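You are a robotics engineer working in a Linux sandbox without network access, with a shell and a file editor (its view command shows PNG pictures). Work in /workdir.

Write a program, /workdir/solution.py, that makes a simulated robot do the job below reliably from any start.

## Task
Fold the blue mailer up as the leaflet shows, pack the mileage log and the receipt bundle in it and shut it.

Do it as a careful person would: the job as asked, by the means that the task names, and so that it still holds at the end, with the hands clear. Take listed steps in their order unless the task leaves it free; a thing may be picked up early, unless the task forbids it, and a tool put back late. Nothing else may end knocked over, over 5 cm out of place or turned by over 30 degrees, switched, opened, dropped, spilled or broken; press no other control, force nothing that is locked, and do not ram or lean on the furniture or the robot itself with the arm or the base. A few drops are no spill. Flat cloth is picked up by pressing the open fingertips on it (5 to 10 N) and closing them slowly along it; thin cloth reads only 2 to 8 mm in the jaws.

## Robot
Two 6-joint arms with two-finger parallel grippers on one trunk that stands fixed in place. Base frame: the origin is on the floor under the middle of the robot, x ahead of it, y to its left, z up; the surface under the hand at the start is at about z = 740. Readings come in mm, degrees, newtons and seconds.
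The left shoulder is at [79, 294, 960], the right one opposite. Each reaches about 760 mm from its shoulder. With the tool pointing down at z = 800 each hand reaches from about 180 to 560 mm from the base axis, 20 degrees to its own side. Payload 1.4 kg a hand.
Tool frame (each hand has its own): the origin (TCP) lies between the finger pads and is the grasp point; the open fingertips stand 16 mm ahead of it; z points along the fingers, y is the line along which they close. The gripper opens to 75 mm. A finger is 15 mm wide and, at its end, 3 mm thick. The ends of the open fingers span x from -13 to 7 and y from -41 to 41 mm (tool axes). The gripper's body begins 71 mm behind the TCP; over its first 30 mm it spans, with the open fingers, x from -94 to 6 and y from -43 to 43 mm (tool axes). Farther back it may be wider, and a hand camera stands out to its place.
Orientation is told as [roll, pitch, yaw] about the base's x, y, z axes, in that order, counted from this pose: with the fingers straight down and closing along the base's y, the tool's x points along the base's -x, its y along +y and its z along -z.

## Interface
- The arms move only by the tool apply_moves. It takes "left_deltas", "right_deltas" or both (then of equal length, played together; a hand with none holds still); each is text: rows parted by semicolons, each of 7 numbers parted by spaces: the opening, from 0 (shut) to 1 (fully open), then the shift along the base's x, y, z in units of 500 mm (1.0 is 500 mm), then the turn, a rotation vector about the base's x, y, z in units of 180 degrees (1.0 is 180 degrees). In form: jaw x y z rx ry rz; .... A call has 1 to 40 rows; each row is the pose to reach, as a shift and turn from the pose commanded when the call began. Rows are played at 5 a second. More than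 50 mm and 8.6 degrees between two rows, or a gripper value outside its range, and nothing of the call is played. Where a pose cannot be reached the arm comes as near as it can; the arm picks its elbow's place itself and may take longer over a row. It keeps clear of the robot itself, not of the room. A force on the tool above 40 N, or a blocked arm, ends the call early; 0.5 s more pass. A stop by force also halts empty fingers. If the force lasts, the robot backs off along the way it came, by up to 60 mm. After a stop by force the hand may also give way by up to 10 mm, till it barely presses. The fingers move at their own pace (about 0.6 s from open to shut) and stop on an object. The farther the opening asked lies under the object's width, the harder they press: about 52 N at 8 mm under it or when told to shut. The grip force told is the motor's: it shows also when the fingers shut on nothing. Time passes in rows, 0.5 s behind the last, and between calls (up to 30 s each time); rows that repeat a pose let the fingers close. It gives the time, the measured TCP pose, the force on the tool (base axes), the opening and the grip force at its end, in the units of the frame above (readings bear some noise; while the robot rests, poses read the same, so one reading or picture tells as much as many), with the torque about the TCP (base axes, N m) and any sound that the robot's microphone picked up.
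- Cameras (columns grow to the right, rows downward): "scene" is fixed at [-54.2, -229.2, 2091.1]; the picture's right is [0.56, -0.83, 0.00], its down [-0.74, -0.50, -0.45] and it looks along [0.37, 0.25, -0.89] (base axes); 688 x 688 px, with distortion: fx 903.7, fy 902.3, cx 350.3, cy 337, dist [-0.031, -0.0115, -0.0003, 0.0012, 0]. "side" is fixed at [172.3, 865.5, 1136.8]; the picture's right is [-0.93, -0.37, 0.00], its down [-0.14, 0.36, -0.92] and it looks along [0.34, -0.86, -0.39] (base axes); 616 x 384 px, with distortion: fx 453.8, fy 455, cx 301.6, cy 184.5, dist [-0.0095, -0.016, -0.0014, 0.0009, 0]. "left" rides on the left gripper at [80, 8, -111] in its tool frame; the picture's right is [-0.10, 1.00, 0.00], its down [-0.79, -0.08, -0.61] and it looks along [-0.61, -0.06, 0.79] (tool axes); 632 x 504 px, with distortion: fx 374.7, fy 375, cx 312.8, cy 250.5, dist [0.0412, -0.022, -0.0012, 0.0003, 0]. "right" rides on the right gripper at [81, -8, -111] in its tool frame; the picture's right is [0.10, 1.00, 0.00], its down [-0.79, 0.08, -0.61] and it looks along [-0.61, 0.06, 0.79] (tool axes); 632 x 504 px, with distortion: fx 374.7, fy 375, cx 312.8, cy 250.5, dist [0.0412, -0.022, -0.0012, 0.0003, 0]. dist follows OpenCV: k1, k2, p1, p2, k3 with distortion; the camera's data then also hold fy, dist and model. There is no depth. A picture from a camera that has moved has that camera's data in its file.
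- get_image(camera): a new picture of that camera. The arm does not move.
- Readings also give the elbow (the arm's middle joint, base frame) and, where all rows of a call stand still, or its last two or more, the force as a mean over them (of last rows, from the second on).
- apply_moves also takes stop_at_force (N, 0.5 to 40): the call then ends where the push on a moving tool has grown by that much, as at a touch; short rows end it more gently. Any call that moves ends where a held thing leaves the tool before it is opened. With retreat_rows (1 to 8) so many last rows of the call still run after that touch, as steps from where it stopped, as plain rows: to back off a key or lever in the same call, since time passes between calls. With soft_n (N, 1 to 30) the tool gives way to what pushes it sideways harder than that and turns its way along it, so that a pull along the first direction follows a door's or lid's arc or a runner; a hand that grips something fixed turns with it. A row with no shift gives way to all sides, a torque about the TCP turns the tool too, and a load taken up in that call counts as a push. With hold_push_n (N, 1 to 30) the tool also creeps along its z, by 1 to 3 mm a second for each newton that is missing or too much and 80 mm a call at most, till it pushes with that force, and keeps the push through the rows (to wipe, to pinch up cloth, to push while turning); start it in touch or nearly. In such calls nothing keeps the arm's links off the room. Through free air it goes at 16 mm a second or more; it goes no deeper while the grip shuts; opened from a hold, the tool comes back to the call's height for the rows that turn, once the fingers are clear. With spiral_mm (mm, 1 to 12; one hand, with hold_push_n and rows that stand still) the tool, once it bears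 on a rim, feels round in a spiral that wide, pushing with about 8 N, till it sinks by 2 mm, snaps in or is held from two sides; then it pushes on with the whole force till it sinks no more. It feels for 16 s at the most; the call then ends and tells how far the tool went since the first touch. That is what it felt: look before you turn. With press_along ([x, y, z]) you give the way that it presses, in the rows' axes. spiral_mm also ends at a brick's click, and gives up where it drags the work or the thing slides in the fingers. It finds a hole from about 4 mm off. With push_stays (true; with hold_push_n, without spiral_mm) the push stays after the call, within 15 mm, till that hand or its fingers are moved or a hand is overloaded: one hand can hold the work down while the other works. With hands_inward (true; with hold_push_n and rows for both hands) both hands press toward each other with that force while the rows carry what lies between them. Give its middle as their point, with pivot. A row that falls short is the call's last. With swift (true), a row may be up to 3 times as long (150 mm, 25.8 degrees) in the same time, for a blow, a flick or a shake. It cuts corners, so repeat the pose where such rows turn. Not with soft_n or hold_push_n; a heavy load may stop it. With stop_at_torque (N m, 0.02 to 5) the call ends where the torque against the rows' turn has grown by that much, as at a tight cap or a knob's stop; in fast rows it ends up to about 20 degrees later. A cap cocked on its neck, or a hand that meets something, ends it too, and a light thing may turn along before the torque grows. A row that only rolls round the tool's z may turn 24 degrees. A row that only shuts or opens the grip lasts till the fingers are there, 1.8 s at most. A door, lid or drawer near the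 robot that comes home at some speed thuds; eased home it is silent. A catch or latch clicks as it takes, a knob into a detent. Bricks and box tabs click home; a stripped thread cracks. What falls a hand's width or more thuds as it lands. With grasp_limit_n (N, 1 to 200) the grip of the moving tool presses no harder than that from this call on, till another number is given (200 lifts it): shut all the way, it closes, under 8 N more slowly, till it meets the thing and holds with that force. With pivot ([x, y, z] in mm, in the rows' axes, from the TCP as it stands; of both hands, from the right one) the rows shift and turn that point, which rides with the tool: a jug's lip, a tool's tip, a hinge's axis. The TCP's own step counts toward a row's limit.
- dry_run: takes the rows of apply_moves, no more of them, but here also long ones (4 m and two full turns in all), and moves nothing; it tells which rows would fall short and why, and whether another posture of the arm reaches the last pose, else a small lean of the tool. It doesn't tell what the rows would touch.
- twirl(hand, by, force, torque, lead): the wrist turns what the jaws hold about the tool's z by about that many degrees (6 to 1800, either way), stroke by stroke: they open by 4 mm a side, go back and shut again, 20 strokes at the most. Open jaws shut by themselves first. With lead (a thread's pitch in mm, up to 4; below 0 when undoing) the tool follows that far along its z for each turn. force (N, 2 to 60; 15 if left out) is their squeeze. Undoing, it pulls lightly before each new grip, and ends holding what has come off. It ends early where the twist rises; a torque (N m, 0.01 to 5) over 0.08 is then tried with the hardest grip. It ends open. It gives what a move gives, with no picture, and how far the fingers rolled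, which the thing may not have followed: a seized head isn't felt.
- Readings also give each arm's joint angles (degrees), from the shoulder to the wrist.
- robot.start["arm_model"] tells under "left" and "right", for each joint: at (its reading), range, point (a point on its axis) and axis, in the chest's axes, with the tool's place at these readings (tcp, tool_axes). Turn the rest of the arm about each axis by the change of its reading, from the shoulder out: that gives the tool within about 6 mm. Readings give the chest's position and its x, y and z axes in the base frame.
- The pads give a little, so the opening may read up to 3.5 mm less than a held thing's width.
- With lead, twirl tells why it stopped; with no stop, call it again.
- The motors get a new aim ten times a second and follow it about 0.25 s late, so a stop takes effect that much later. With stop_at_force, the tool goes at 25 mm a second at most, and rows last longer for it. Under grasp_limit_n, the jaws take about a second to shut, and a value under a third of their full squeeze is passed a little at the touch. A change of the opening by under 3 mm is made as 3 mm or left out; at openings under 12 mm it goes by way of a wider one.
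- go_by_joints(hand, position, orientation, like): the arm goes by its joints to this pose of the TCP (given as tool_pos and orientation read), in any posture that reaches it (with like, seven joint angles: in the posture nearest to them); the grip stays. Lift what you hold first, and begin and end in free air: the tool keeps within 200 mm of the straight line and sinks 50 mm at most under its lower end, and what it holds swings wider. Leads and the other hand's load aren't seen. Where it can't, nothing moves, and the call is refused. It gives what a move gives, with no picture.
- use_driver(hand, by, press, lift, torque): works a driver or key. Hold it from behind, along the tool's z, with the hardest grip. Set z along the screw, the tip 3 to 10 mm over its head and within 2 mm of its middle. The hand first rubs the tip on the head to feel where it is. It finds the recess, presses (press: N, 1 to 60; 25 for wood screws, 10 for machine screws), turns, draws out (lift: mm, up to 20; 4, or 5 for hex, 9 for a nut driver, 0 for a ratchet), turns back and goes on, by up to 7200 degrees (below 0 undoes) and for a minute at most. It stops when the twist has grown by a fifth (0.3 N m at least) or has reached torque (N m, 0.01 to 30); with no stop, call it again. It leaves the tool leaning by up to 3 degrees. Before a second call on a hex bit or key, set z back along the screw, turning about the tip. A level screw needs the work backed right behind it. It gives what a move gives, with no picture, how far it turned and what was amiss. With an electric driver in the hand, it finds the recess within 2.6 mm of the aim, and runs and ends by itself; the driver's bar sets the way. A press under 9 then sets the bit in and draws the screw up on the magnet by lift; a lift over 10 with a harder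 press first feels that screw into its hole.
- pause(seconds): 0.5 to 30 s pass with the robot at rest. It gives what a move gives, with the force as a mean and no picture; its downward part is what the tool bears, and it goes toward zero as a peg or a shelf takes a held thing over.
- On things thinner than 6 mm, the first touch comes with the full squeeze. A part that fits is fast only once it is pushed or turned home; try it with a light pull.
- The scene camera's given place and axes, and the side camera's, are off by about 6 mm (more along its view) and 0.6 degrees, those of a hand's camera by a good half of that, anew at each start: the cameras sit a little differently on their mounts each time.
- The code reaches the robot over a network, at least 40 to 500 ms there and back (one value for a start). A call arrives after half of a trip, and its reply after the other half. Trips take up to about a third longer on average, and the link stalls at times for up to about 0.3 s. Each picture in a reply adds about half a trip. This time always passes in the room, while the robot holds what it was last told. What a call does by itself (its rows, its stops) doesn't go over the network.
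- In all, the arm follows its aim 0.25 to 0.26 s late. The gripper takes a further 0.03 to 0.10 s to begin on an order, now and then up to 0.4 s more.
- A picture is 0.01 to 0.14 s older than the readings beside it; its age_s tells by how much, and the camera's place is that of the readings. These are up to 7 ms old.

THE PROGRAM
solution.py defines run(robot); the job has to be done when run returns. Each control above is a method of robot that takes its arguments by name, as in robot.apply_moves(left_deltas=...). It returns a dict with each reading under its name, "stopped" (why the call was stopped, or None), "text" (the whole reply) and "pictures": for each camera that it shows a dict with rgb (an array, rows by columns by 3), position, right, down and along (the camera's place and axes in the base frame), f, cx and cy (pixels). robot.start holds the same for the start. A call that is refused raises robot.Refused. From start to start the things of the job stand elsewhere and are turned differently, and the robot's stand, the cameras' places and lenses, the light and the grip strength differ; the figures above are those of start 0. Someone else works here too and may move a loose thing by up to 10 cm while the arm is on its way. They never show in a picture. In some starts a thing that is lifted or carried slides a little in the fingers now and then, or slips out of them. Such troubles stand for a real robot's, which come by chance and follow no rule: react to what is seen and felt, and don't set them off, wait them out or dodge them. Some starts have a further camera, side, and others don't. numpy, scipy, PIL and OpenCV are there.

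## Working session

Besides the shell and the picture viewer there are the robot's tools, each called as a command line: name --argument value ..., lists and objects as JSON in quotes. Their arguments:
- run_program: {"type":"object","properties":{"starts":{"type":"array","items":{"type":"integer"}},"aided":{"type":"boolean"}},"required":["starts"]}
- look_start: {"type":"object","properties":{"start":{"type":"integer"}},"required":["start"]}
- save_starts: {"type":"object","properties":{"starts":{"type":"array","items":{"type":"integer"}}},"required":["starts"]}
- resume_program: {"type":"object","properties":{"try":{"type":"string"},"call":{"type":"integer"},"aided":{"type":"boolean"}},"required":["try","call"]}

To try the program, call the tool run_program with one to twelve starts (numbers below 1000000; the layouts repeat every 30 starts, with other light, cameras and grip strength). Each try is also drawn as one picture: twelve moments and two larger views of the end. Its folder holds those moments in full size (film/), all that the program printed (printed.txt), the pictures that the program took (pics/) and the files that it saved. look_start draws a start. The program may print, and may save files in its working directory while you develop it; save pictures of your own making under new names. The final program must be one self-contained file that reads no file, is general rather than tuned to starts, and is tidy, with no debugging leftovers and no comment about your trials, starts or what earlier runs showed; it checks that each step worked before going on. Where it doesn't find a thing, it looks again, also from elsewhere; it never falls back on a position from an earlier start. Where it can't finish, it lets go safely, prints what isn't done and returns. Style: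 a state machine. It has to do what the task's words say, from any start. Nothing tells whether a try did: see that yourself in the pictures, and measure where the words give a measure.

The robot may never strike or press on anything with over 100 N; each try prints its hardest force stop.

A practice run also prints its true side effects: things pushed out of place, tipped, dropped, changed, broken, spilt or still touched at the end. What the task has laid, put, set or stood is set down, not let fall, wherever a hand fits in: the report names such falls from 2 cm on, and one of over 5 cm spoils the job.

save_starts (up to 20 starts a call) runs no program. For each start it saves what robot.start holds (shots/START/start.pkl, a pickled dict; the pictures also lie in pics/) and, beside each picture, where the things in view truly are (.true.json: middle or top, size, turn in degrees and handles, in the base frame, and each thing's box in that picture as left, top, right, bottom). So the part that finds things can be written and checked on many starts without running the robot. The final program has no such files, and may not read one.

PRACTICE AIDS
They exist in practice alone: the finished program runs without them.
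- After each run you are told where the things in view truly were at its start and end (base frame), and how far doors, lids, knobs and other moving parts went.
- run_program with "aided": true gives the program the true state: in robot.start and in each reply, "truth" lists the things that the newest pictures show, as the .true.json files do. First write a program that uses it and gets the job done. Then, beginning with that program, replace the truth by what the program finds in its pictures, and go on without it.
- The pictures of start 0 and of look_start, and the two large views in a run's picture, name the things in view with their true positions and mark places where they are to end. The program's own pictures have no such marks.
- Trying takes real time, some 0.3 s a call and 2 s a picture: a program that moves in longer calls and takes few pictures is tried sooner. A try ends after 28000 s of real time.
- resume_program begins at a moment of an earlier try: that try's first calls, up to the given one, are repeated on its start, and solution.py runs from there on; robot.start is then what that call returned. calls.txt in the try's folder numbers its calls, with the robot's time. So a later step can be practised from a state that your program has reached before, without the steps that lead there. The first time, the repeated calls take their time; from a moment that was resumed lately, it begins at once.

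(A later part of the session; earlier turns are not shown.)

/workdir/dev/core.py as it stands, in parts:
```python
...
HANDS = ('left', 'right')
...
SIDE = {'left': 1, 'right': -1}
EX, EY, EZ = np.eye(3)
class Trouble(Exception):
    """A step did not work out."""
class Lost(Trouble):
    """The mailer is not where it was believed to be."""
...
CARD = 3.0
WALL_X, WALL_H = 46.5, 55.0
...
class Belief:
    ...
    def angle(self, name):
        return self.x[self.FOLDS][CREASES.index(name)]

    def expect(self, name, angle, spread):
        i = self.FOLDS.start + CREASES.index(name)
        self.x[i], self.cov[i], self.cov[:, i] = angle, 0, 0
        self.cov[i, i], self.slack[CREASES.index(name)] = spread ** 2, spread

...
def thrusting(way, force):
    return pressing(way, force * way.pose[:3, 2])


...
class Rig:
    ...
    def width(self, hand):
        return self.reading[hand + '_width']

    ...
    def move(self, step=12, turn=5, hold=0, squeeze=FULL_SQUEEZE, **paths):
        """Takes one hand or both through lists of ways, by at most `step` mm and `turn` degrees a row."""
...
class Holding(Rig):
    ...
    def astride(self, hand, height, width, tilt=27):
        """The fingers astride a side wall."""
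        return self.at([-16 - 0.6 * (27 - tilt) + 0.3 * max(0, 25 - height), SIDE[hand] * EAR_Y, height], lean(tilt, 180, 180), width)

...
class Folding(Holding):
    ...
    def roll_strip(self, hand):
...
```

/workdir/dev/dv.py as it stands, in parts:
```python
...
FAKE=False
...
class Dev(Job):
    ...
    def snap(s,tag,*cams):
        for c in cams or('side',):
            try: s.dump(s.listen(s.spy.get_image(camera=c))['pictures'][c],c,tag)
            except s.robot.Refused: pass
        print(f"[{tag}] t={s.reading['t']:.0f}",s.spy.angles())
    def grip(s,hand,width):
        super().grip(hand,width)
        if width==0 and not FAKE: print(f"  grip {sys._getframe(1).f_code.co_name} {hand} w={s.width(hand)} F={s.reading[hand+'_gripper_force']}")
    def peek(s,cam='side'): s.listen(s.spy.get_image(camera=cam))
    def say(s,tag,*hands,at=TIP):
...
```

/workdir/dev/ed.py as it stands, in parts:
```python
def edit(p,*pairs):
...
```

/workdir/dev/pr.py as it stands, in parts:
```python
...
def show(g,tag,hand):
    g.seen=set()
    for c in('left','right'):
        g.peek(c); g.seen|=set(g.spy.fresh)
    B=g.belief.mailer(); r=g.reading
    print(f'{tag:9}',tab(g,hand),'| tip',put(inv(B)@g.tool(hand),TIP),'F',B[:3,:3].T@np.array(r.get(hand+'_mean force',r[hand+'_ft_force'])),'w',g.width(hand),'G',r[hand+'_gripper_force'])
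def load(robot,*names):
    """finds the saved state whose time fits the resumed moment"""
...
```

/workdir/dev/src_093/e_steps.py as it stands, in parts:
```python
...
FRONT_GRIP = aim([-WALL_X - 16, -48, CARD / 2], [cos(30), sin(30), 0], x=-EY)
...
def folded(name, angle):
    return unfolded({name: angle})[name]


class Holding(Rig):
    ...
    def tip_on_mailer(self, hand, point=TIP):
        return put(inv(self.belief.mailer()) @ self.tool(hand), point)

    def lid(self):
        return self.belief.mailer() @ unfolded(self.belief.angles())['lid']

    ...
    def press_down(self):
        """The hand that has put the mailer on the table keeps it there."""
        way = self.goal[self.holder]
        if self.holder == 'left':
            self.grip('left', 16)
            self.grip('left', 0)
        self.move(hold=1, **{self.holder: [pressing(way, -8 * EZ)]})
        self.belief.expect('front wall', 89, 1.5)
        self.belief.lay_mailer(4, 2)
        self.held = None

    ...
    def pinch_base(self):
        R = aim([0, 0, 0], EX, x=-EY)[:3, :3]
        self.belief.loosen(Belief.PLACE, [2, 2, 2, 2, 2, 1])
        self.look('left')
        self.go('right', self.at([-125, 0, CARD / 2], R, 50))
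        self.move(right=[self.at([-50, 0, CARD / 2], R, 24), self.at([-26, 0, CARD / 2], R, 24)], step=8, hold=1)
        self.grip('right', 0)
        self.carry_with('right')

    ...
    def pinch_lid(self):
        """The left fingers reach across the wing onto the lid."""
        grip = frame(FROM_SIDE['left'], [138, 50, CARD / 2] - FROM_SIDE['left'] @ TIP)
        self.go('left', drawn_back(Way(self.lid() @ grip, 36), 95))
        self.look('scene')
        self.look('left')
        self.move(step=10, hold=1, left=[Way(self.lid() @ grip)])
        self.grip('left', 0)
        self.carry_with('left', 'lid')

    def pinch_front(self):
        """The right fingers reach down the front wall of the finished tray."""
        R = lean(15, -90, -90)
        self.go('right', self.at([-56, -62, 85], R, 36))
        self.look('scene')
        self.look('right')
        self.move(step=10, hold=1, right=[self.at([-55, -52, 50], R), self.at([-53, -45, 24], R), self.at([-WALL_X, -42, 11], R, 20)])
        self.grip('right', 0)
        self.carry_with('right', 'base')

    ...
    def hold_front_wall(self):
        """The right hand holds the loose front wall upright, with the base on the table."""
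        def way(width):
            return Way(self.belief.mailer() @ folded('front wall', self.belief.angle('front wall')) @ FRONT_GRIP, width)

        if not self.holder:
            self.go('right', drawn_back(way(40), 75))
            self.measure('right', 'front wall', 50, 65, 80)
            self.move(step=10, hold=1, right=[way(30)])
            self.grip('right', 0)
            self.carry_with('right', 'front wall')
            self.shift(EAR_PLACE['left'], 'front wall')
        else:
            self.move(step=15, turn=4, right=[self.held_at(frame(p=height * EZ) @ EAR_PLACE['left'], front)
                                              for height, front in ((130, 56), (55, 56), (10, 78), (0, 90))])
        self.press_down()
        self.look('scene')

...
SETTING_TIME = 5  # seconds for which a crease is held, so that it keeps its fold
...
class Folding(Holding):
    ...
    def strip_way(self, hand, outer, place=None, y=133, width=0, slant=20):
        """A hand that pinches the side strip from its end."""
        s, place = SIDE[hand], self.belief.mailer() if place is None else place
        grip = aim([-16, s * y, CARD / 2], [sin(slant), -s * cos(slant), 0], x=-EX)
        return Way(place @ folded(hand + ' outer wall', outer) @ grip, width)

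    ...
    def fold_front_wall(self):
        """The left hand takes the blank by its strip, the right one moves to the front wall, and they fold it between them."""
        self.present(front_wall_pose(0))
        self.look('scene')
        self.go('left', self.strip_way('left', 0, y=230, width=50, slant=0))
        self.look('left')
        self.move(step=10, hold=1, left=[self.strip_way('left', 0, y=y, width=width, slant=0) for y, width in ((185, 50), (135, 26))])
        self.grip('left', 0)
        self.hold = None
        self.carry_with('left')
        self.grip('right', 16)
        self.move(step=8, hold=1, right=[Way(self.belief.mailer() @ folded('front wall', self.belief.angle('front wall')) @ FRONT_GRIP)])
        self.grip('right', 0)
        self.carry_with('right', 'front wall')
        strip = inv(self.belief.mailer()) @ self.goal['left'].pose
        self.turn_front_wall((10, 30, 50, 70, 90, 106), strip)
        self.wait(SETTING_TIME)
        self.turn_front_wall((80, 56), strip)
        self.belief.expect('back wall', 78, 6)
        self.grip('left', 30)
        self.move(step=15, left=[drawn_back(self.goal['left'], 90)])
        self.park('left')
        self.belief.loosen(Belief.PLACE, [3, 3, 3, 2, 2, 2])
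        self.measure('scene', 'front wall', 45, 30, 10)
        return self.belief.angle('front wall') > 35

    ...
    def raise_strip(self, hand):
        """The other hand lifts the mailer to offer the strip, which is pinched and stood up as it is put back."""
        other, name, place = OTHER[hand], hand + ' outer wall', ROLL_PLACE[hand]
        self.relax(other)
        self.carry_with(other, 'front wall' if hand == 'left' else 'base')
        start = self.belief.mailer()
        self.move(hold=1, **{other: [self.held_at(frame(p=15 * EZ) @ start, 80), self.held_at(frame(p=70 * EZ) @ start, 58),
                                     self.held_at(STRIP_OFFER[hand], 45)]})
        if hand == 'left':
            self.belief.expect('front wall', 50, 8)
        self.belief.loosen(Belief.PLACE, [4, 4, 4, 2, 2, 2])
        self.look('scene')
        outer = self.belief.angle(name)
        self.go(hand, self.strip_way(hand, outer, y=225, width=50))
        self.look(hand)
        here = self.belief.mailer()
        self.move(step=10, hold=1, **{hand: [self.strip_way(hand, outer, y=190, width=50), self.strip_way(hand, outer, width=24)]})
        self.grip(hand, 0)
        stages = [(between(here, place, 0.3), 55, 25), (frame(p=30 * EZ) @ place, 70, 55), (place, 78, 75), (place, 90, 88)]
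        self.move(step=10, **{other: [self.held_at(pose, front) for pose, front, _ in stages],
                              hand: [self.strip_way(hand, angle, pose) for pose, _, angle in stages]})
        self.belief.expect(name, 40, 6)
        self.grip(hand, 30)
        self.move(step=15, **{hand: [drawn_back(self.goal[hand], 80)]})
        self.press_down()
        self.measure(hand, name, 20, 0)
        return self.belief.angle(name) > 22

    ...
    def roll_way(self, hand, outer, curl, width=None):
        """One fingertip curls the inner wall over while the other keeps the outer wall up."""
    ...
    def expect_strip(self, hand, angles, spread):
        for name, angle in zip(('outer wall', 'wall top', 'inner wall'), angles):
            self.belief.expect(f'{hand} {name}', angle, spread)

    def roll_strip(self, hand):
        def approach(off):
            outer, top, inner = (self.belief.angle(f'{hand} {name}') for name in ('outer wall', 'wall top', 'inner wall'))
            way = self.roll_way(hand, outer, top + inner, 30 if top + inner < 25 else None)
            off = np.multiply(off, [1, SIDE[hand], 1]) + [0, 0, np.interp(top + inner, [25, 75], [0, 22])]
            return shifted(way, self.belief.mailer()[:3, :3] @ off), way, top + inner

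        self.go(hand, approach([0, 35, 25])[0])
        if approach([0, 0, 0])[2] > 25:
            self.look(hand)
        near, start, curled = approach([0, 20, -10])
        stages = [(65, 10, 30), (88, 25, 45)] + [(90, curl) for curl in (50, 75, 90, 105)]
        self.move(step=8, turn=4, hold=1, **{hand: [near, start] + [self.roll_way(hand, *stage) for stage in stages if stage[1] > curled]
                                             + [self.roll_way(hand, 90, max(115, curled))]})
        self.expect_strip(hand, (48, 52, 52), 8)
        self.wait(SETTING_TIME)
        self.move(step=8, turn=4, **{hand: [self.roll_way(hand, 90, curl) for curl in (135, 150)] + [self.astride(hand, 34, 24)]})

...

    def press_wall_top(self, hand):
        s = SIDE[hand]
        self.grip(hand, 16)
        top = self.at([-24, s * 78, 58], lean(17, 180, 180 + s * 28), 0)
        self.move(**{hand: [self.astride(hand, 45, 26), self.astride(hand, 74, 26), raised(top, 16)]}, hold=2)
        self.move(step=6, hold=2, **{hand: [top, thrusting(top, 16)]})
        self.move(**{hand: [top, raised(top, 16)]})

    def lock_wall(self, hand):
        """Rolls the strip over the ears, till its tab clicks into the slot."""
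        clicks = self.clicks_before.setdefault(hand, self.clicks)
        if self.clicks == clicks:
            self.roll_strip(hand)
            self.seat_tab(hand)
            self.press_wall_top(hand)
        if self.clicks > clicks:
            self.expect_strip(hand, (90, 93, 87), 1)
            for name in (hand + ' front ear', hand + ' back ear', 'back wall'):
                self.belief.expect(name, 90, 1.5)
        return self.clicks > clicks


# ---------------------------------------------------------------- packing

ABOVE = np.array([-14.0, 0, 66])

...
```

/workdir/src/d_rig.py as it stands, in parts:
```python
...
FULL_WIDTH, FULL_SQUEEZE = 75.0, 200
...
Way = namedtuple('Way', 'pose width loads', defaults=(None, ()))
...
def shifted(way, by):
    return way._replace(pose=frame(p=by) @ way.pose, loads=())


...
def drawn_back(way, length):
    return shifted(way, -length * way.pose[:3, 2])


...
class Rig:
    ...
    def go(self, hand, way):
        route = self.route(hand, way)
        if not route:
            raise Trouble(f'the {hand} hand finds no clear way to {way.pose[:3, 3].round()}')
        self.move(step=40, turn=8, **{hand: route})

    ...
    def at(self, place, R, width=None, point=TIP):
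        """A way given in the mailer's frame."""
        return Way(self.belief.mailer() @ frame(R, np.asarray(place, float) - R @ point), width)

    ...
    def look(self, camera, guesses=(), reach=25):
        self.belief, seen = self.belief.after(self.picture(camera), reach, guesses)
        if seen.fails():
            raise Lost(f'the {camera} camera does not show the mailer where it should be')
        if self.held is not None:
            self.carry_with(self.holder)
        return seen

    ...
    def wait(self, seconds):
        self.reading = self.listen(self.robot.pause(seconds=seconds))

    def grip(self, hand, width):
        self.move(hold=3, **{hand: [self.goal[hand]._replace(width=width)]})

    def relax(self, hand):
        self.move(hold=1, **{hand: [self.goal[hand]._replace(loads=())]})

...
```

```bash
cd /workdir; cat runs/097*/log.txt runs/098*/log.txt | cut -c1-200
```

```text
loaded 094_start3 pre_llock 2.1
start     fw  91.6  bw  90.4  ow  40.6* wt   0.9  iw   1.1  tab y 171.7 z 80.0 | tip [ 29.  133.5 155.3] F [-3.2 -2.2 -0.8] w 0.0 G 34.2
leaned    fw  88.3  bw  90.4  ow  40.6* wt   0.9  iw   1.1  tab y 171.7 z 80.0 | tip [ 29.  134.5 155.6] F [-0.2 -0.3 -0.3] w 0.0 G 34.4
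rolled    fw  88.2  bw  90.4  ow  90.3  wt  98.8  iw  56.3  tab y 52.8 z 4.2 | tip [-16.   75.1  31.5] F [ 0.3 -1.5 -1.4] w 22.5 G 0.9
sq        fw  89.8  bw  90.3  ow  90.1  wt  69.0  iw 111.0  tab y 76.9 z 2.7 | tip [-17.5  80.   33.5] F [ 2.   0.5 -5.3] w 12.0 G 9.6
sq        fw  88.3  bw  90.0  ow  90.2  wt  68.9  iw 111.1  tab y 76.9 z 2.7 | tip [-16.6  80.1  32. ] F [ 1.4  0.6 -6.4] w 8.7 G 30.6
lim 7     fw  88.3  bw  90.0  ow  90.2  wt  68.9  iw 111.1  tab y 76.9 z 2.7 | tip [-16.6  80.   32.1] F [ 1.2  0.5 -3.6] w 8.7 G 31.4
  mid     fw  87.9  bw  90.0  ow  90.2  wt  68.8  iw 111.2  tab y 76.9 z 2.7 | tip [-15.   80.1  31.5] F [-9.1  0.4 16.9] w 8.7 G 30.4
   >> 329.0 ['heard: click']
  low     fw  86.9  bw  90.0  ow  89.9  wt  82.2  iw  98.3  tab y 77.0 z 1.1 | tip [-6.8 79.2 29.5] F [-12.   -0.3  26.6] w 8.8 G 32.1
pressed   fw  87.1  bw  90.0  ow  89.5  wt  95.0  iw  85.4  tab y 76.8 z -0.3 | tip [-25.5  75.3  71.9] F [-0.7  0.7 -0.8] w 0.0 G 38.8
loaded 094_start20 pre_llock 1.0
start     fw  88.4  bw  90.8  ow  40.5* wt   0.9  iw   1.1  tab y 171.8 z 79.8 | tip [ 29.9 133.9 155.9] F [-0.4 -1.9 -0.6] w 0.0 G 37.7
rolled    fw  88.6  bw  90.7  ow  90.3  wt  98.8  iw  51.6  tab y 48.6 z 6.3 | tip [-15.5  74.8  33.8] F [ 0.7 -2.3 -1.9] w 24.0 G 1.1
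sq        fw  89.0  bw  90.7  ow  88.9  wt  88.2  iw  75.7  tab y 60.8 z 3.1 | tip [-17.   78.3  34. ] F [ 2.  -0.1 -2.9] w 17.0 G 15.4
sq        fw  88.9  bw  90.7  ow  89.5  wt  83.1  iw  82.5  tab y 62.5 z 3.0 | tip [-17.   77.7  33.9] F [ 0.2  0.6 -3.8] w 15.6 G 17.8
sq        fw  89.0  bw  90.7  ow  90.0  wt  77.9  iw  89.8  tab y 64.6 z 2.9 | tip [-15.2  78.2  35.9] F [-0.5  0.6 -0. ] w 14.4 G 14.2
lim 7     fw  88.9  bw  90.7  ow  89.9  wt  77.4  iw  90.9  tab y 65.2 z 2.9 | tip [-15.4  77.8  35.7] F [-0.4  1.   0.8] w 14.2 G 6.9
  mid     fw  88.7  bw  90.7  ow  88.9  wt  79.2  iw  89.6  tab y 65.6 z 2.9 | tip [-12.3  78.9  29.9] F [-4.3 -0.6 10.9] w 15.4 G 6.5
  low     fw  88.7  bw  90.4  ow  88.9  wt  79.0  iw  89.8  tab y 65.6 z 2.9 | tip [-8.  77.7 20.6] F [-6.6 -0.1 15.6] w 16.8 G 9.5
sq        fw  91.4  bw  87.6  ow  90.0  wt  69.6  iw 110.4  tab y 76.8 z 2.6 | tip [-20.6  83.5  29.9] F [ 1.8  0.6 -8. ] w 8.9 G 17.1
lim 10    fw  91.4  bw  87.6  ow  90.0  wt  69.6  iw 110.5  tab y 76.9 z 2.6 | tip [-20.5  83.4  29.8] F [ 0.1  0.5 -5.2] w 8.9 G 17.6
  mid     fw  89.0  bw  87.5  ow  90.0  wt  70.2  iw 109.9  tab y 76.9 z 2.5 | tip [-13.8  81.9  25.3] F [-3.4  0.6  8.9] w 8.9 G 17.4
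   >> 329.1 ['heard: click']
  low     fw  89.0  bw  88.3  ow  90.0  wt  83.7  iw  96.7  tab y 76.8 z 1.0 | tip [-13.3  82.2  22. ] F [-11.    0.4  22.6] w 9.1 G 18.2
pressed   fw  89.2  bw  88.6  ow  89.5  wt  95.0  iw  85.4  tab y 76.8 z -0.3 | tip [-25.5  76.8  72. ] F [-0.5  0.2 -1.1] w 0.0 G 41.7
```

```bash
cd /workdir; cat > dev/exp.py <<'E'
from pr import *
def run(robot):
    g=load(robot,'094_start3','094_start20')
    hand='left'
    g.roll_strip(hand); show(g,'rolled',hand)
    for force in (7,7,10):
        for _ in range(3):
            w=max(16,g.told[hand].width)
            g.move(step=6,hold=1,**{hand: [g.goal[hand]._replace(width=w, loads=()), g.astride(hand, 18, w+6)]}); show(g,f'down',hand)
            g.move(step=3,hold=2, **{hand: [g.astride(hand, 26, 14),g.astride(hand, 36, 9)]}); show(g,f'sq',hand)
            if g.width(hand)<11.5: break
        g.move(hold=1, **{hand: [g.astride(hand, 36, 14)]}); show(g,f'open',hand)
        g.move(hold=6, squeeze=force, **{hand: [g.astride(hand, 36, 0)]}); show(g,f'lim {force}',hand)
        try:
            g.move(step=3, hold=1,squeeze=force, **{hand: [thrusting(g.astride(hand, height, 0), 8) for height in (33, 24)]}); show(g,'  mid',hand)
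            g.move(step=3, hold=1,squeeze=force, **{hand: [thrusting(g.astride(hand, height, 0), 8) for height in (14,)]})
        except Trouble as e: print(e)
        show(g,'  low',hand)
        if g.clicks: break
E
```

```text
(no output)
```

resume_program --try "094_start20" --call 116 --aided true

```text
start 20: the program ran to its end; ended at 317 s after 26 calls; force stops 0; side effects: records box front is still touched; records box left side is still touched; records box left inner is still touched; picture: runs/099_start20/film.png
truly, at the start (base frame, mm): blue mailer middle [389.0, 226.0, 741.0], turned -56.0 degrees; mileage log middle [447.0, -178.0, 752.0], turned 111.0 degrees; blue mailer inside top [392.0, 228.0, 743.0], turned -56.0 degrees; receipt bundle middle [543.0, -149.0, 752.0], turned 102.0 degrees; blue mailer front wall middle [328.0, 184.0, 741.0], turned to 0.0 degrees (shut 90.0, open 0.0); blue mailer left front ear middle [272.0, 268.0, 741.0], turned to -0.0 degrees (shut 90.0, open 0.0); blue mailer left outer wall middle [326.0, 318.0, 741.0], turned to -0.0 degrees (shut 90.0, open 0.0); blue mailer left wall top middle [309.0, 343.0, 741.0], turned to -0.0 degrees (shut 90.0, open 0.0); blue mailer back wall middle [450.0, 268.0, 741.0], turned to -0.0 degrees (shut 90.0, open 0.0); blue mailer left back ear middle [392.0, 349.0, 741.0], turned to 0.0 degrees (shut 90.0, open 0.0); blue mailer left inner wall middle [292.0, 368.0, 741.0], turned to -0.0 degrees (shut 90.0, open 0.0); blue mailer right front ear middle [385.0, 103.0, 741.0], turned to -0.0 degrees (shut 90.0, open 0.0); blue mailer right outer wall middle [451.0, 134.0, 741.0], turned to -0.0 degrees (shut 90.0, open 0.0); blue mailer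 right back ear middle [505.0, 184.0, 741.0], turned to 0.0 degrees (shut 90.0, open 0.0); blue mailer right wall top middle [469.0, 109.0, 741.0], turned to -0.0 degrees (shut 90.0, open 0.0); blue mailer left lid wing middle [458.0, 384.0, 741.0], turned to 0.0 degrees (shut 90.0, open 0.0)
truly, at the end (base frame, mm): blue mailer middle [375.0, 237.0, 741.0], turned -86.0 degrees; mileage log middle [447.0, -178.0, 752.0], turned 111.0 degrees; blue mailer inside top [379.0, 238.0, 743.0], turned -86.0 degrees; receipt bundle middle [543.0, -149.0, 752.0], turned 102.0 degrees; blue mailer left front ear middle [343.0, 315.0, 768.0], turned to 89.4 degrees (shut 90.0, open 0.0); blue mailer left inner wall middle [370.0, 314.0, 771.0], turned to 99.7 degrees (shut 90.0, open 0.0); blue mailer left outer wall middle [369.0, 320.0, 769.0], turned to 89.8 degrees (shut 90.0, open 0.0); blue mailer left wall top middle [369.0, 317.0, 797.0], turned to 80.7 degrees (shut 90.0, open 0.0); blue mailer left back ear middle [397.0, 319.0, 768.0], turned to 89.4 degrees (shut 90.0, open 0.0); blue mailer right front ear middle [335.0, 134.0, 767.0], turned to -0.0 degrees (shut 90.0, open 0.0); blue mailer front wall middle [328.0, 234.0, 769.0], turned to 88.9 degrees (shut 90.0, open 0.0); blue mailer right outer wall middle [383.0, 126.0, 742.0], turned to 0.7 degrees (shut 90.0, open 0.0); blue mailer left lid wing middle [418.0, 332.0, 841.0], turned to 0.1 degrees (shut 90.0, open 0.0); blue mailer back wall middle [422.0, 241.0, 769.0], turned to 88.4 degrees (shut 90.0, open 0.0); blue mailer right wall top middle [385.0, 96.0, 742.0], turned to -0.0 degrees (shut 90.0, open 0.0); blue mailer right back ear middle [437.0, 143.0, 767.0], turned to -23.0 degrees (shut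 90.0, open 0.0)
truly, parts that move: blue mailer front wall turns from 90 (shut) to 0 (open) degrees: 0 at the start, 0 to 91.4 on the way, 88.9 at the end; blue mailer left front ear turns from 90 (shut) to 0 (open) degrees: -0 at the start, -0 to 91.6 on the way, 89.4 at the end; blue mailer left outer wall turns from 90 (shut) to 0 (open) degrees: -0 at the start, -0 to 90.5 on the way, 89.8 at the end; blue mailer left wall top turns from 90 (shut) to 0 (open) degrees: -0 at the start, -0 to 99.2 on the way, 80.7 at the end; blue mailer back wall turns from 90 (shut) to 0 (open) degrees: -0 at the start, -0 to 90.8 on the way, 88.4 at the end; blue mailer left back ear turns from 90 (shut) to 0 (open) degrees: 0 at the start, 0 to 90 on the way, 89.4 at the end; blue mailer left inner wall turns from 90 (shut) to 0 (open) degrees: -0 at the start, -0 to 103.8 on the way, 99.7 at the end; blue mailer right front ear turns from 90 (shut) to 0 (open) degrees: -0 at the start, -0 to -0 on the way, -0 at the end
```

```bash
cd /workdir; cat runs/099*/log.txt | cut -c1-200
```

```text
loaded 094_start20 pre_llock 1.0
rolled    fw  88.7  bw  90.7  ow  88.3  wt  88.6  iw  65.0  tab y 51.5 z 7.2 | tip [-15.9  76.3  34.3] F [-0.  -1.4 -0.6] w 23.8 G 0.4
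down      fw  88.6  bw  90.5  ow  88.9  wt  97.5  iw  60.4  tab y 55.3 z 4.0 | tip [-11.5  76.5  21.4] F [-0.1 -0.2  0.8] w 30.0 G 0.5
   >> 303.9 ['stopped in row 9 (left hand): LEFT']
sq        fw  91.4  bw  89.0  ow  89.8  wt  76.6  iw 103.8  tab y 77.0 z 1.8 | tip [-19.4  81.8  30.2] F [ 1.1  0.  -5.2] w 8.6 G 53.8
open      fw  89.3  bw  88.0  ow  89.6  wt  79.2  iw  99.9  tab y 75.6 z 1.6 | tip [-19.3  81.7  30.4] F [ 0.5  0.3 -3. ] w 13.7 G 0.1
   >> 311.4 ['heard: click']
lim 7     fw  89.4  bw  88.2  ow  89.8  wt  80.5  iw 100.0  tab y 77.0 z 1.4 | tip [-19.3  82.1  30.5] F [ 1.5  0.3 -0.4] w 8.9 G 29.1
  mid     fw  89.0  bw  88.3  ow  89.8  wt  80.5  iw  99.9  tab y 76.9 z 1.4 | tip [-16.7  81.   28.4] F [-4.4  0.6 11.2] w 8.9 G 29.1
  low     fw  88.9  bw  88.3  ow  89.8  wt  80.7  iw  99.7  tab y 76.9 z 1.3 | tip [-16.5  80.7  27.3] F [-13.3   0.   28. ] w 8.9 G 28.8
```

```bash
cd /workdir/dev; cp src_093/d_rig.py ../src/d_rig.py; cat > e1.py <<'E'
from ed import edit
edit('d_rig.py',
("    def relax(self, hand):",
'''    def pinch(self, hand, least=1):
        self.grip(hand, 0)
        if self.width(hand) < least:
            raise Lost(f'the {hand} fingers have shut on nothing')

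    def relax(self, hand):'''))
edit('e_steps.py',
("""        self.move(right=[self.at([-50, 0, CARD / 2], R, 24), self.at([-26, 0, CARD / 2], R, 24)], step=8, hold=1)
        self.grip('right', 0)
""","""        self.move(right=[self.at([-50, 0, CARD / 2], R, 24), self.at([-26, 0, CARD / 2], R, 24)], step=8, hold=1)
        self.pinch('right')
"""),
("""left=[Way(self.lid() @ grip)])
        self.grip('left', 0)
""","""left=[Way(self.lid() @ grip)])
        self.pinch('left')
"""),
("""self.at([-WALL_X, -42, 11], R, 20)])
        self.grip('right', 0)
""","""self.at([-WALL_X, -42, 11], R, 20)])
        self.pinch('right')
"""),
("""right=[way(30)])
            self.grip('right', 0)
""","""right=[way(30)])
            self.pinch('right')
"""),
("""        self.grip('left', 0)
        if self.width('left') < 4:
            raise Trouble('the fingers do not have the left wall')
""","""        self.pinch('left', 4)
"""),
("""((185, 50), (135, 26))])
        self.grip('left', 0)
""","""((185, 50), (135, 26))])
        self.pinch('left')
"""),
("""@ FRONT_GRIP)])
        self.grip('right', 0)
""","""@ FRONT_GRIP)])
        self.pinch('right')
"""),
("""self.strip_way(hand, outer, width=24)]})
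        self.grip(hand, 0)
""","""self.strip_way(hand, outer, width=24)]})
        self.pinch(hand)
"""),
(("    def roll_strip(self, hand):","    def press_wall_top(self, hand):"),
'''    def ease_front_wall(self):
        """A front wall that leans in at all stands in the way of the side's top."""
        mailer, way = self.belief.mailer(), self.goal['right']
        turn = mailer @ folded('front wall', 87 - self.belief.angle('front wall')) @ inv(mailer)
        self.move(hold=1, right=[way._replace(pose=turn @ way.pose)])
        self.belief.expect('front wall', 87, 1.5)

    def reach_round_strip(self, hand):
        """Brings the fingers to a straight strip, or to one that has sprung back. Returns how far it is curled."""
        def bends():
            outer, top, inner = (self.belief.angle(f'{hand} {name}') for name in ('outer wall', 'wall top', 'inner wall'))
            return outer, top + inner

        if bends()[1] < 25:
            start, outward = self.roll_way(hand, *bends(), 30), self.belief.mailer()[:3, 1] * SIDE[hand]
            self.go(hand, shifted(start, 35 * outward + 25 * EZ))
            near = shifted(start, 20 * outward - 10 * EZ)
        else:
            self.go(hand, drawn_back(self.roll_way(hand, *bends())._replace(width=66), 50))
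            self.look(hand)
            start = self.roll_way(hand, *bends())
            near = Way(start.pose, min(start.width + 26, FULL_WIDTH))
        self.move(step=8, turn=4, **{hand: [near, start]})
        return bends()[1]

    def roll_strip(self, hand):
        curled = self.reach_round_strip(hand)
        stages = [(65, 10, 30), (88, 25, 45)] + [(90, curl) for curl in (50, 75, 90, 105)]
        self.move(step=8, turn=4, hold=1, **{hand: [self.roll_way(hand, *stage) for stage in stages if stage[1] > curled]
                                             + [self.roll_way(hand, 90, max(115, curled))]})
        self.expect_strip(hand, (48, 52, 52), 8)
        self.wait(SETTING_TIME)
        self.move(step=8, turn=4, **{hand: [self.roll_way(hand, 90, curl) for curl in (135, 150)] + [self.astride(hand, 34, 24)]})
        if self.tip_on_mailer(hand)[2] > 44:
            raise Trouble('the fingers are not astride the wall')

    def flatten_wall(self, hand):
        """Squeezed low and on the way up, the inner wall rises enough for its tab to slide over the base."""
        for _ in range(3):
            width = max(16, self.told[hand].width)
            self.move(step=6, hold=1, **{hand: [Way(self.goal[hand].pose, width), self.astride(hand, 18, width + 6)]})
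            self.move(step=3, hold=2, **{hand: [self.astride(hand, 26, 14), self.astride(hand, 34, 6)]})
            if 7 < self.width(hand) < 11:
                return
        raise Trouble('the jaws do not flatten the wall')

    def seat_tab(self, hand):
        """The jaws stroke down the wall, closer each time, till the tab drops into its slot."""
        for widths in ((10, 9.3, 8.6), (9.6, 8.9, 8), (10.5, 9.2, 8.3)):
            self.flatten_wall(hand)
            for width in widths:
                if self.locked(hand):
                    return
                self.move(**{hand: [Way(self.goal[hand].pose, 14), self.astride(hand, 36, 14)]})
                self.move(hold=2, **{hand: [self.astride(hand, 36, width)]})
                self.move(step=3, hold=1, **{hand: [thrusting(self.astride(hand, height, width), 8) for height in (33, 16)]})
            if self.locked(hand):
                return

    def locked(self, hand):
        return self.clicks > self.clicks_before.setdefault(hand, self.clicks)

'''),
(("        clicks = self.clicks_before.setdefault(hand, self.clicks)","\n\n# ---------------------------------------------------------------- packing"),
'''        if not self.locked(hand):
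            if hand == 'left':
                self.ease_front_wall()
            self.roll_strip(hand)
            self.seat_tab(hand)
            self.press_wall_top(hand)
        if self.locked(hand):
            self.expect_strip(hand, (90, 93, 87), 1)
            for name in (hand + ' front ear', hand + ' back ear', 'back wall'):
                self.belief.expect(name, 90, 1.5)
        return self.locked(hand)
'''))
E
python3 e1.py; python3 mk.py; python3 - <<'E'
s=open('dv.py').read()
a=s.index("    def grip(s,hand,width):"); b=s.index("    def peek(")
s=s[:a]+'''    def move(s,**k):
        super().move(**k)
        f=sys._getframe(1).f_code.co_name
        if not FAKE and (f=='flatten_wall' and k['step']==3 or f=='seat_tab' and k.get('step')==3):
            h=[h for h in HANDS if h in k][0]; r=s.reading
            print(f"  {f[:4]} {h} t={r['t']} cmd={s.told[h].width:.1f} w={s.width(h)} G={r[h+'_gripper_force']} Fz={r[h+'_ft_force'][2]} tip={s.tip_on_mailer(h)} clicks={s.clicks}")
'''+s[b:]
open('dv.py','w').write(s)
E
python3 fake.py 20 | tail -22 | cut -c1-200; cat > exp.py <<'E'
from pr import *
def run(robot):
    g=load(robot,'094_start3','094_start20'); g.until='llock'; g.troubles=3
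    f=g.roll_strip
    def roll(hand):
        try: f(hand)
        finally: show(g,'rolled',hand)
    g.roll_strip=roll
    f2=g.reach_round_strip
    def rr(hand):
        r=f2(hand); show(g,'round',hand); g.snap('round','left','side'); return r
    g.reach_round_strip=rr
    g.run(g.work)
E
```

```text
TRUNK reach_round_strip left 16
TRUNK reach_round_strip left 8
TRUNK reach_round_strip left 8
TRUNK reach_round_strip left 12
TRUNK reach_round_strip left 12
TRUNK reach_round_strip left 12
TRUNK reach_round_strip left 8
TRUNK reach_round_strip left 16
TRUNK reach_round_strip left 12
TRUNK reach_round_strip left 16
TRUNK reach_round_strip left 16
TRUNK roll_strip left 20
TRUNK roll_strip left 20
TRUNK roll_strip left 16
TRUNK roll_strip left 16
TRUNK roll_strip left 16
TRUNK roll_strip left 16
TRUNK roll_strip left 16
TRUNK roll_strip left 16
TRUNK roll_strip left 16
TRUNK roll_strip left 20
rolled    fw   0.0* bw  -0.0* ow  -0.0* wt  -0.0* iw  -0.0* tab y 201.5 z 1.5 | tip [-16.   79.9  34. ] F [ 0.4 -0.4  0.5] w 24.0 G 0.0Traceback (most recent call last):
  File "/workdir/dev/fake.py", line 64, in <module>
    import exp; exp.FAKE=True; t=time.time(); exp.run(Fake()); print('cpu',round(time.time()-t,1))
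                                              ~~~~~~~^^^^^^^^
  File "/workdir/dev/exp.py", line 9, in run
    g.move(step=6,hold=1,**{hand: [g.goal[hand]._replace(width=w, loads=()), g.astride(hand, 18, w+6)]}); show(g,f'down',hand)
    ~~~~~~^^^^^^^^^^^^^^^^^^^^^^^^^^^^^^^^^^^^^^^^^^^^^^^^^^^^^^^^^^^^^^^^^^^^^^^^^^^^^^^^^^^^^^^^^^^^^^
  File "/workdir/dev/dv.py", line 50, in move
    super().move(**k)
    ~~~~~~~~~~~~^^^^^
  File "/workdir/dev/core.py", line 848, in move
    played, why = self.play(rows[:40])
                  ~~~~~~~~~^^^^^^^^^^^
  File "/workdir/dev/fake.py", line 24, in play
    k=(s.tag(),STEP(),h[0]); L=s.arms[h].limits; m=np.minimum(q-L[:,0],L[:,1]-q); o=MARG.get(k,(99,0,999)); MARG[k]=(*min(o[:2],(m.min(),m.argmin())),min(o[2],q[2]))
               ~~~~^^
  File "/workdir/dev/fake.py", line 14, in STEP
    def STEP(): return [f.function for f in inspect.stack(0) if f.filename.endswith('core.py') and f.function not in ('move','go','grip','carry','go_any','play','relax')][0]
                       ~~~~~~~~~~~~~~~~~~~~~~~~~~~~~~~~~~~~~~~~~~~~~~~~~~~~~~~~~~~~~~~~~~~~~~~~~~~~~~~~~~~~~~~~~~~~~~~~~~~~~~~~~~~~~~~~~~~~~~~~~~~~~~~~~~~~~~~~~~~~~~~~~~~^^^
IndexError: list index out of range
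```

```bash
cd /workdir/dev; cat fake.py; cat allfake.sh
```

```text
"""kinematic dry run of exp.run: python3 fake.py [start]"""
import dv,os,sys,core,numpy as np,pickle,time
from core import *
import clear
N=int(sys.argv[1]) if len(sys.argv)>1 else 27
class Fake:
    class Refused(Exception): pass
    def pause(s,**k): return s.start
    go_by_joints=pause
    start=pickle.load(open(f'/workdir/shots/{N}/start.pkl','rb'))
import json
TR={t['name']:t for f in __import__('glob').glob(f'/workdir/shots/{N}/pics/*.true.json') for t in json.load(open(f))['things']}
import inspect
def STEP(): return [f.function for f in inspect.stack(0) if f.filename.endswith('core.py') and f.function not in ('move','go','grip','carry','go_any','play','relax')][0]
def STEP0(): return sys._getframe(2).f_code.co_name
MARG={}
def play(s,rows):
    for h in rows[0]:
        prev=s.told[h].pose; part=[r[h] for r in rows]
        for pose,w,q in part:
            d=apart(prev,pose); prev=pose
            if d[0]>49 or d[1]>8.5: print('BIG ROW',d)
            if clear.margin(h,q)<2: print('LIMIT',STEP(),h,np.argmin(np.minimum(q-s.arms[h].limits[:,0],s.arms[h].limits[:,1]-q)))
            k=(s.tag(),STEP(),h[0]); L=s.arms[h].limits; m=np.minimum(q-L[:,0],L[:,1]-q); o=MARG.get(k,(99,0,999)); MARG[k]=(*min(o[:2],(m.min(),m.argmin())),min(o[2],q[2]))
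            if hand_gap(pose,w,TRUNK)<20: print('TRUNK',STEP(),h,round(hand_gap(pose,w,TRUNK)/4)*4)
            X=put(pose,hand_points(round(w)))
            if h==s.holder and s.held is not None:
                C=put(pose@s.held@inv(unfolded(s.belief.angles())[s.belief.root]),card_points(s.belief.angles())); X=np.vstack([X,C])
                if clear.beamgap(C)<14: print('CARD-BEAM',STEP(),round(clear.beamgap(C)))
            X=X[X[:,1]>-40]
            if len(X) and len(s.room):
                d=(s.room[:,0].min()+.65*(X[:,2]-TABLE)-X[:,0]).min()*.84
                if d<5: print('LEAFLET',STEP(),h,round(d/5)*5)
        if os.environ.get('VERB') and STEP() in os.environ['VERB'].split(','):
            for pose,w,q in part[::2]+part[-1:]: print('    ',STEP(),h[0],q.round().astype(int),clear.show('',inv(s.belief.mailer())@s.belief.tool(h,q),w,s.belief.angles(),8))
        s.told[h]=part[-1]
    if s.held is not None: s.belief.put_root(s.tool(s.holder)@s.held)
    s.reading['t']+=len(part)*.2+.8; return len(rows),None
def rep(s,tag,*a,**k):
    B=inv(s.belief.mailer()); o=f'{tag} t={s.reading["t"]:.0f}'
    for h in HANDS:
        w=s.goal[h]
        if norm((B@w.pose)[:3,3])<260: o+=f"  {h[0].upper()} {put(B@w.pose,TIP)} q{s.told[h].joints.round().astype(int)}"+clear.show('',B@w.pose,w.width,s.belief.angles(),5)
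    print(o,'gap %.0f'%clear.handgap(*s.told['left'][:2],*s.told['right'][:2]))
D=dv.Dev; D.play=play; D.snap=D.say=rep; D.peek=D.save=D.trust=lambda *a,**k:None; D.picture=lambda *a,**k:None
D.look=lambda *a,**k:Sighting(100,100)
D.tool=lambda s,h:s.goal[h].pose if hasattr(s,'goal') else s.read_pose(h); D.joints=lambda s,h:s.told[h].joints if hasattr(s,'told') else Rig.joints(s,h)
def wd(s,h):
    if not hasattr(s,'told'): return 75
    if STEP0()=='hold_left_wall': return 9
    return 0 if STEP0()=='take_by_slot' else max(2.,s.told[h].width)
D.width=wd
D.tip_on_mailer=lambda s,h,point=TIP:put(inv(s.belief.mailer())@s.tool(h),point)-[0,0,3*(abs(put(inv(s.belief.mailer())@s.tool(h),TIP)[1])>74)]
Belief.fit=lambda *a,**k:Sighting(100,100); Belief.after=lambda s,*a:(s,Sighting(100,100)); Belief.see_fingertips=lambda *a:None; Belief.camera=lambda *a:None
m=TR['blue mailer']; core.find_outline=lambda *a:flat(*m['centre'][:2],m['yaw']+90)
Fake.start['right_gripper_force']=30
D.see_item=lambda s,c,it,*a,**k:flat(*TR[it.name]['centre'][:2],TR[it.name]['yaw'],744)
_seat=D.seat_tab
def seat(s,h): _seat(s,h); s.clicks+=1
D.seat_tab=seat
core.find_lid=lambda *a:90; Belief.camera=lambda *a:np.eye(4)
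dv.FAKE=True
exec(os.environ.get('PRE',''),core.__dict__)
import exp; exp.FAKE=True; t=time.time(); exp.run(Fake()); print('cpu',round(time.time()-t,1))

if os.environ.get('MARG'): print(' | '.join(f'{k[0]} {k[1]} {k[2]} m{v[0]:.0f}(j{v[1]}) e{v[2]:.0f}' for k,v in MARG.items() if k[0] in os.environ['MARG'].split(',') and (v[0]<12 or v[2]<55) and k[1]!='park'))
#!/bin/bash
one(){ echo "$1: $(python3 fake.py $1 2>&1 | grep -v '^  \|^Traceback\|^cpu\| t=[0-9]' | uniq | tail -${T:-8} | cut -c1-130 | tr '\n' '|')"; }
export -f one; echo ${@:-$(seq 0 29)} | tr ' ' '\n' | xargs -P2 -I{} bash -c 'one {}' | sort -n
```

resume_program --try "094_start20" --call 132 --aided true

```text
start 20: the program ran to its end; ended at 385 s after 48 calls; force stops 2, the hardest at 40 N; side effects: none; picture: runs/100_start20/film.png
truly, at the start (base frame, mm): blue mailer middle [389.0, 226.0, 741.0], turned -56.0 degrees; mileage log middle [447.0, -178.0, 752.0], turned 111.0 degrees; blue mailer inside top [392.0, 228.0, 743.0], turned -56.0 degrees; receipt bundle middle [543.0, -149.0, 752.0], turned 102.0 degrees; blue mailer front wall middle [328.0, 184.0, 741.0], turned to 0.0 degrees (shut 90.0, open 0.0); blue mailer left front ear middle [272.0, 268.0, 741.0], turned to -0.0 degrees (shut 90.0, open 0.0); blue mailer left outer wall middle [326.0, 318.0, 741.0], turned to -0.0 degrees (shut 90.0, open 0.0); blue mailer left wall top middle [309.0, 343.0, 741.0], turned to -0.0 degrees (shut 90.0, open 0.0); blue mailer back wall middle [450.0, 268.0, 741.0], turned to -0.0 degrees (shut 90.0, open 0.0); blue mailer left back ear middle [392.0, 349.0, 741.0], turned to 0.0 degrees (shut 90.0, open 0.0); blue mailer left inner wall middle [292.0, 368.0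, 741.0], turned to -0.0 degrees (shut 90.0, open 0.0); blue mailer right front ear middle [385.0, 103.0, 741.0], turned to -0.0 degrees (shut 90.0, open 0.0); blue mailer right outer wall middle [451.0, 134.0, 741.0], turned to -0.0 degrees (shut 90.0, open 0.0); blue mailer right back ear middle [505.0, 184.0, 741.0], turned to 0.0 degrees (shut 90.0, open 0.0); blue mailer right wall top middle [469.0, 109.0, 741.0], turned to -0.0 degrees (shut 90.0, open 0.0); blue mailer left lid wing middle [458.0, 384.0, 741.0], turned to 0.0 degrees (shut 90.0, open 0.0)
truly, at the end (base frame, mm): blue mailer middle [395.0, 234.0, 741.0], turned -86.0 degrees; mileage log middle [447.0, -178.0, 752.0], turned 111.0 degrees; blue mailer inside top [399.0, 235.0, 743.0], turned -86.0 degrees; receipt bundle middle [543.0, -149.0, 752.0], turned 102.0 degrees; blue mailer left wall top middle [386.0, 351.0, 788.0], turned to 54.8 degrees (shut 90.0, open 0.0); blue mailer left inner wall middle [388.0, 325.0, 802.0], turned to 50.5 degrees (shut 90.0, open 0.0); blue mailer left lid wing middle [437.0, 330.0, 841.0], turned to 0.7 degrees (shut 90.0, open 0.0); blue mailer left front ear middle [347.0, 310.0, 774.0], turned to 91.6 degrees (shut 90.0, open 0.0); blue mailer left outer wall middle [387.0, 335.0, 763.0], turned to 51.6 degrees (shut 90.0, open 0.0); blue mailer left back ear middle [416.0, 317.0, 768.0], turned to 87.0 degrees (shut 90.0, open 0.0); blue mailer tuck flap middle [446.0, 238.0, 910.0], turned to -0.0 degrees (shut 90.0, open 0.0); blue mailer lid middle [444.0, 238.0, 841.0], turned to 0.8 degrees (shut 90.0, open 0.0); blue mailer front wall middle [335.0, 230.0, 765.0], turned to 59.8 degrees (shut 90.0, open 0.0); blue mailer back wall middle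 [442.0, 238.0, 769.0], turned to 87.7 degrees (shut 90.0, open 0.0); blue mailer right lid wing middle [451.0, 147.0, 841.0], turned to 0.0 degrees (shut 90.0, open 0.0); blue mailer right front ear middle [343.0, 130.0, 764.0], turned to -0.0 degrees (shut 90.0, open 0.0)
truly, parts that move: blue mailer front wall turns from 90 (shut) to 0 (open) degrees: 0 at the start, 0 to 89 on the way, 59.8 at the end; blue mailer left front ear turns from 90 (shut) to 0 (open) degrees: -0 at the start, -0 to 150.5 on the way, 91.6 at the end; blue mailer left outer wall turns from 90 (shut) to 0 (open) degrees: -0 at the start, -0 to 90.4 on the way, 51.6 at the end; blue mailer left wall top turns from 90 (shut) to 0 (open) degrees: -0 at the start, -0 to 98.9 on the way, 54.8 at the end; blue mailer back wall turns from 90 (shut) to 0 (open) degrees: -0 at the start, -0 to 90.8 on the way, 87.7 at the end; blue mailer left back ear turns from 90 (shut) to 0 (open) degrees: 0 at the start, 0 to 89.8 on the way, 87 at the end; blue mailer left inner wall turns from 90 (shut) to 0 (open) degrees: -0 at the start, -0 to 89.4 on the way, 50.5 at the end; blue mailer right front ear turns from 90 (shut) to 0 (open) degrees: -0 at the start, -0 to -0 on the way, -0 at the end
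```

```bash
cd /workdir; cat runs/100*/log.txt | cut -c1-220
```

```text
loaded 094_start20 pre_llock_132 0.3
CP pre_llock call 132 t 313.9
  look 36 left 155/174 at [374.6 237.  741.5] 5 tilt 0 fw=86 bw=89 lfe=89 lbe=88 low=52 lwt=56 liw=52 rbe=-25 | TRUE box [378, 237, 741] 4 tilt 0 fw=87 bw=89 lfe=89 lbe=89 low=52 lwt=58 liw=50 rbe=-23 row=1 
round     fw  86.8  bw  88.8  ow  50.5  wt  64.8  iw  55.2  tab y 59.8 z 59.5 | tip [-16.5  98.2  46. ] F [1.  0.4 0.9] w 41.3 G 1.0
[round] t=322 box [378, 237, 741] 4 tilt 0 fw=87 bw=89 lfe=89 lbe=89 low=50 lwt=65 liw=55 rbe=-23 row=1
   >> 332.7 ['stopped in row 3 (left hand): the force on the tool passed its limit at 40 N (the readings are from after the stop); the commanded pose is now the mea']
rolled    fw  86.8  bw  89.2  ow  68.6  wt  65.4  iw  50.0  tab y 42.4 z 53.7 | tip [-5.9 83.4 62.2] F [-0.2 -0.6  0.1] w 27.1 G 0.1
!! llock work work>work>lock_wall>roll>roll_strip>move>move call 145 snap 39
[TROUBLE] t=333 box [382, 235, 742] 3 tilt 0 fw=87 bw=89 lfe=92 lbe=89 low=69 lwt=65 liw=50
CP trouble149 call 149 t 332.7
Trouble in trying to lock the left side: a move was cut short: stopped in row 3 (left hand): the force on the tool passed its limit at 40 N (the readings are from after the stop); the commanded pose is now the measured o
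CP pre_llock_154 call 154 t 343.0
  look 43 left 159/181 at [378.  233.4 741.5] 4 tilt 0 fw=87 bw=89 lfe=79 lbe=88 low=52 lwt=55 liw=53 rbe=-24 | TRUE box [381, 234, 741] 3 tilt 0 fw=87 bw=89 lfe=92 lbe=89 low=52 lwt=58 liw=50 rbe=-23 | ERR lfe-12
round     fw  87.4  bw  89.0  ow  49.3  wt  64.9  iw  55.6  tab y 60.9 z 59.5 | tip [-17.1  97.2  45.3] F [-1.8  0.4  2.8] w 41.0 G 1.0
[round] t=351 box [381, 234, 741] 3 tilt 0 fw=87 bw=89 lfe=92 lbe=89 low=49 lwt=65 liw=56 rbe=-23
rolled    fw  86.9  bw  89.2  ow  67.6  wt  76.1  iw  38.3  tab y 42.4 z 54.5 | tip [-1.  82.7 58.5] F [-7.7 -1.  20.4] w 25.2 G 3.9
!! llock work work>work>lock_wall>roll>roll_strip call 167 snap 46
[TROUBLE] t=363 box [391, 229, 741] 0 tilt 0 fw=87 bw=89 lfe=146 lbe=87 low=67 lwt=76 liw=38
CP trouble171 call 171 t 363.0
Trouble in trying to lock the left side: the fingers are not astride the wall
Not done: lock the left side, turn in the right ears, raise the right side, lock the right side, pack the mileage log, pack the receipt bundle, fold the right wing, fold the tuck flap, fold the left wing, shut the lid
```

```bash
cd /workdir; python3 dev/sheet.py -r 100_start20 -s 36 42 -c left,side -n 3 -w 560
```

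```text
/workdir/runs/100_start20
```

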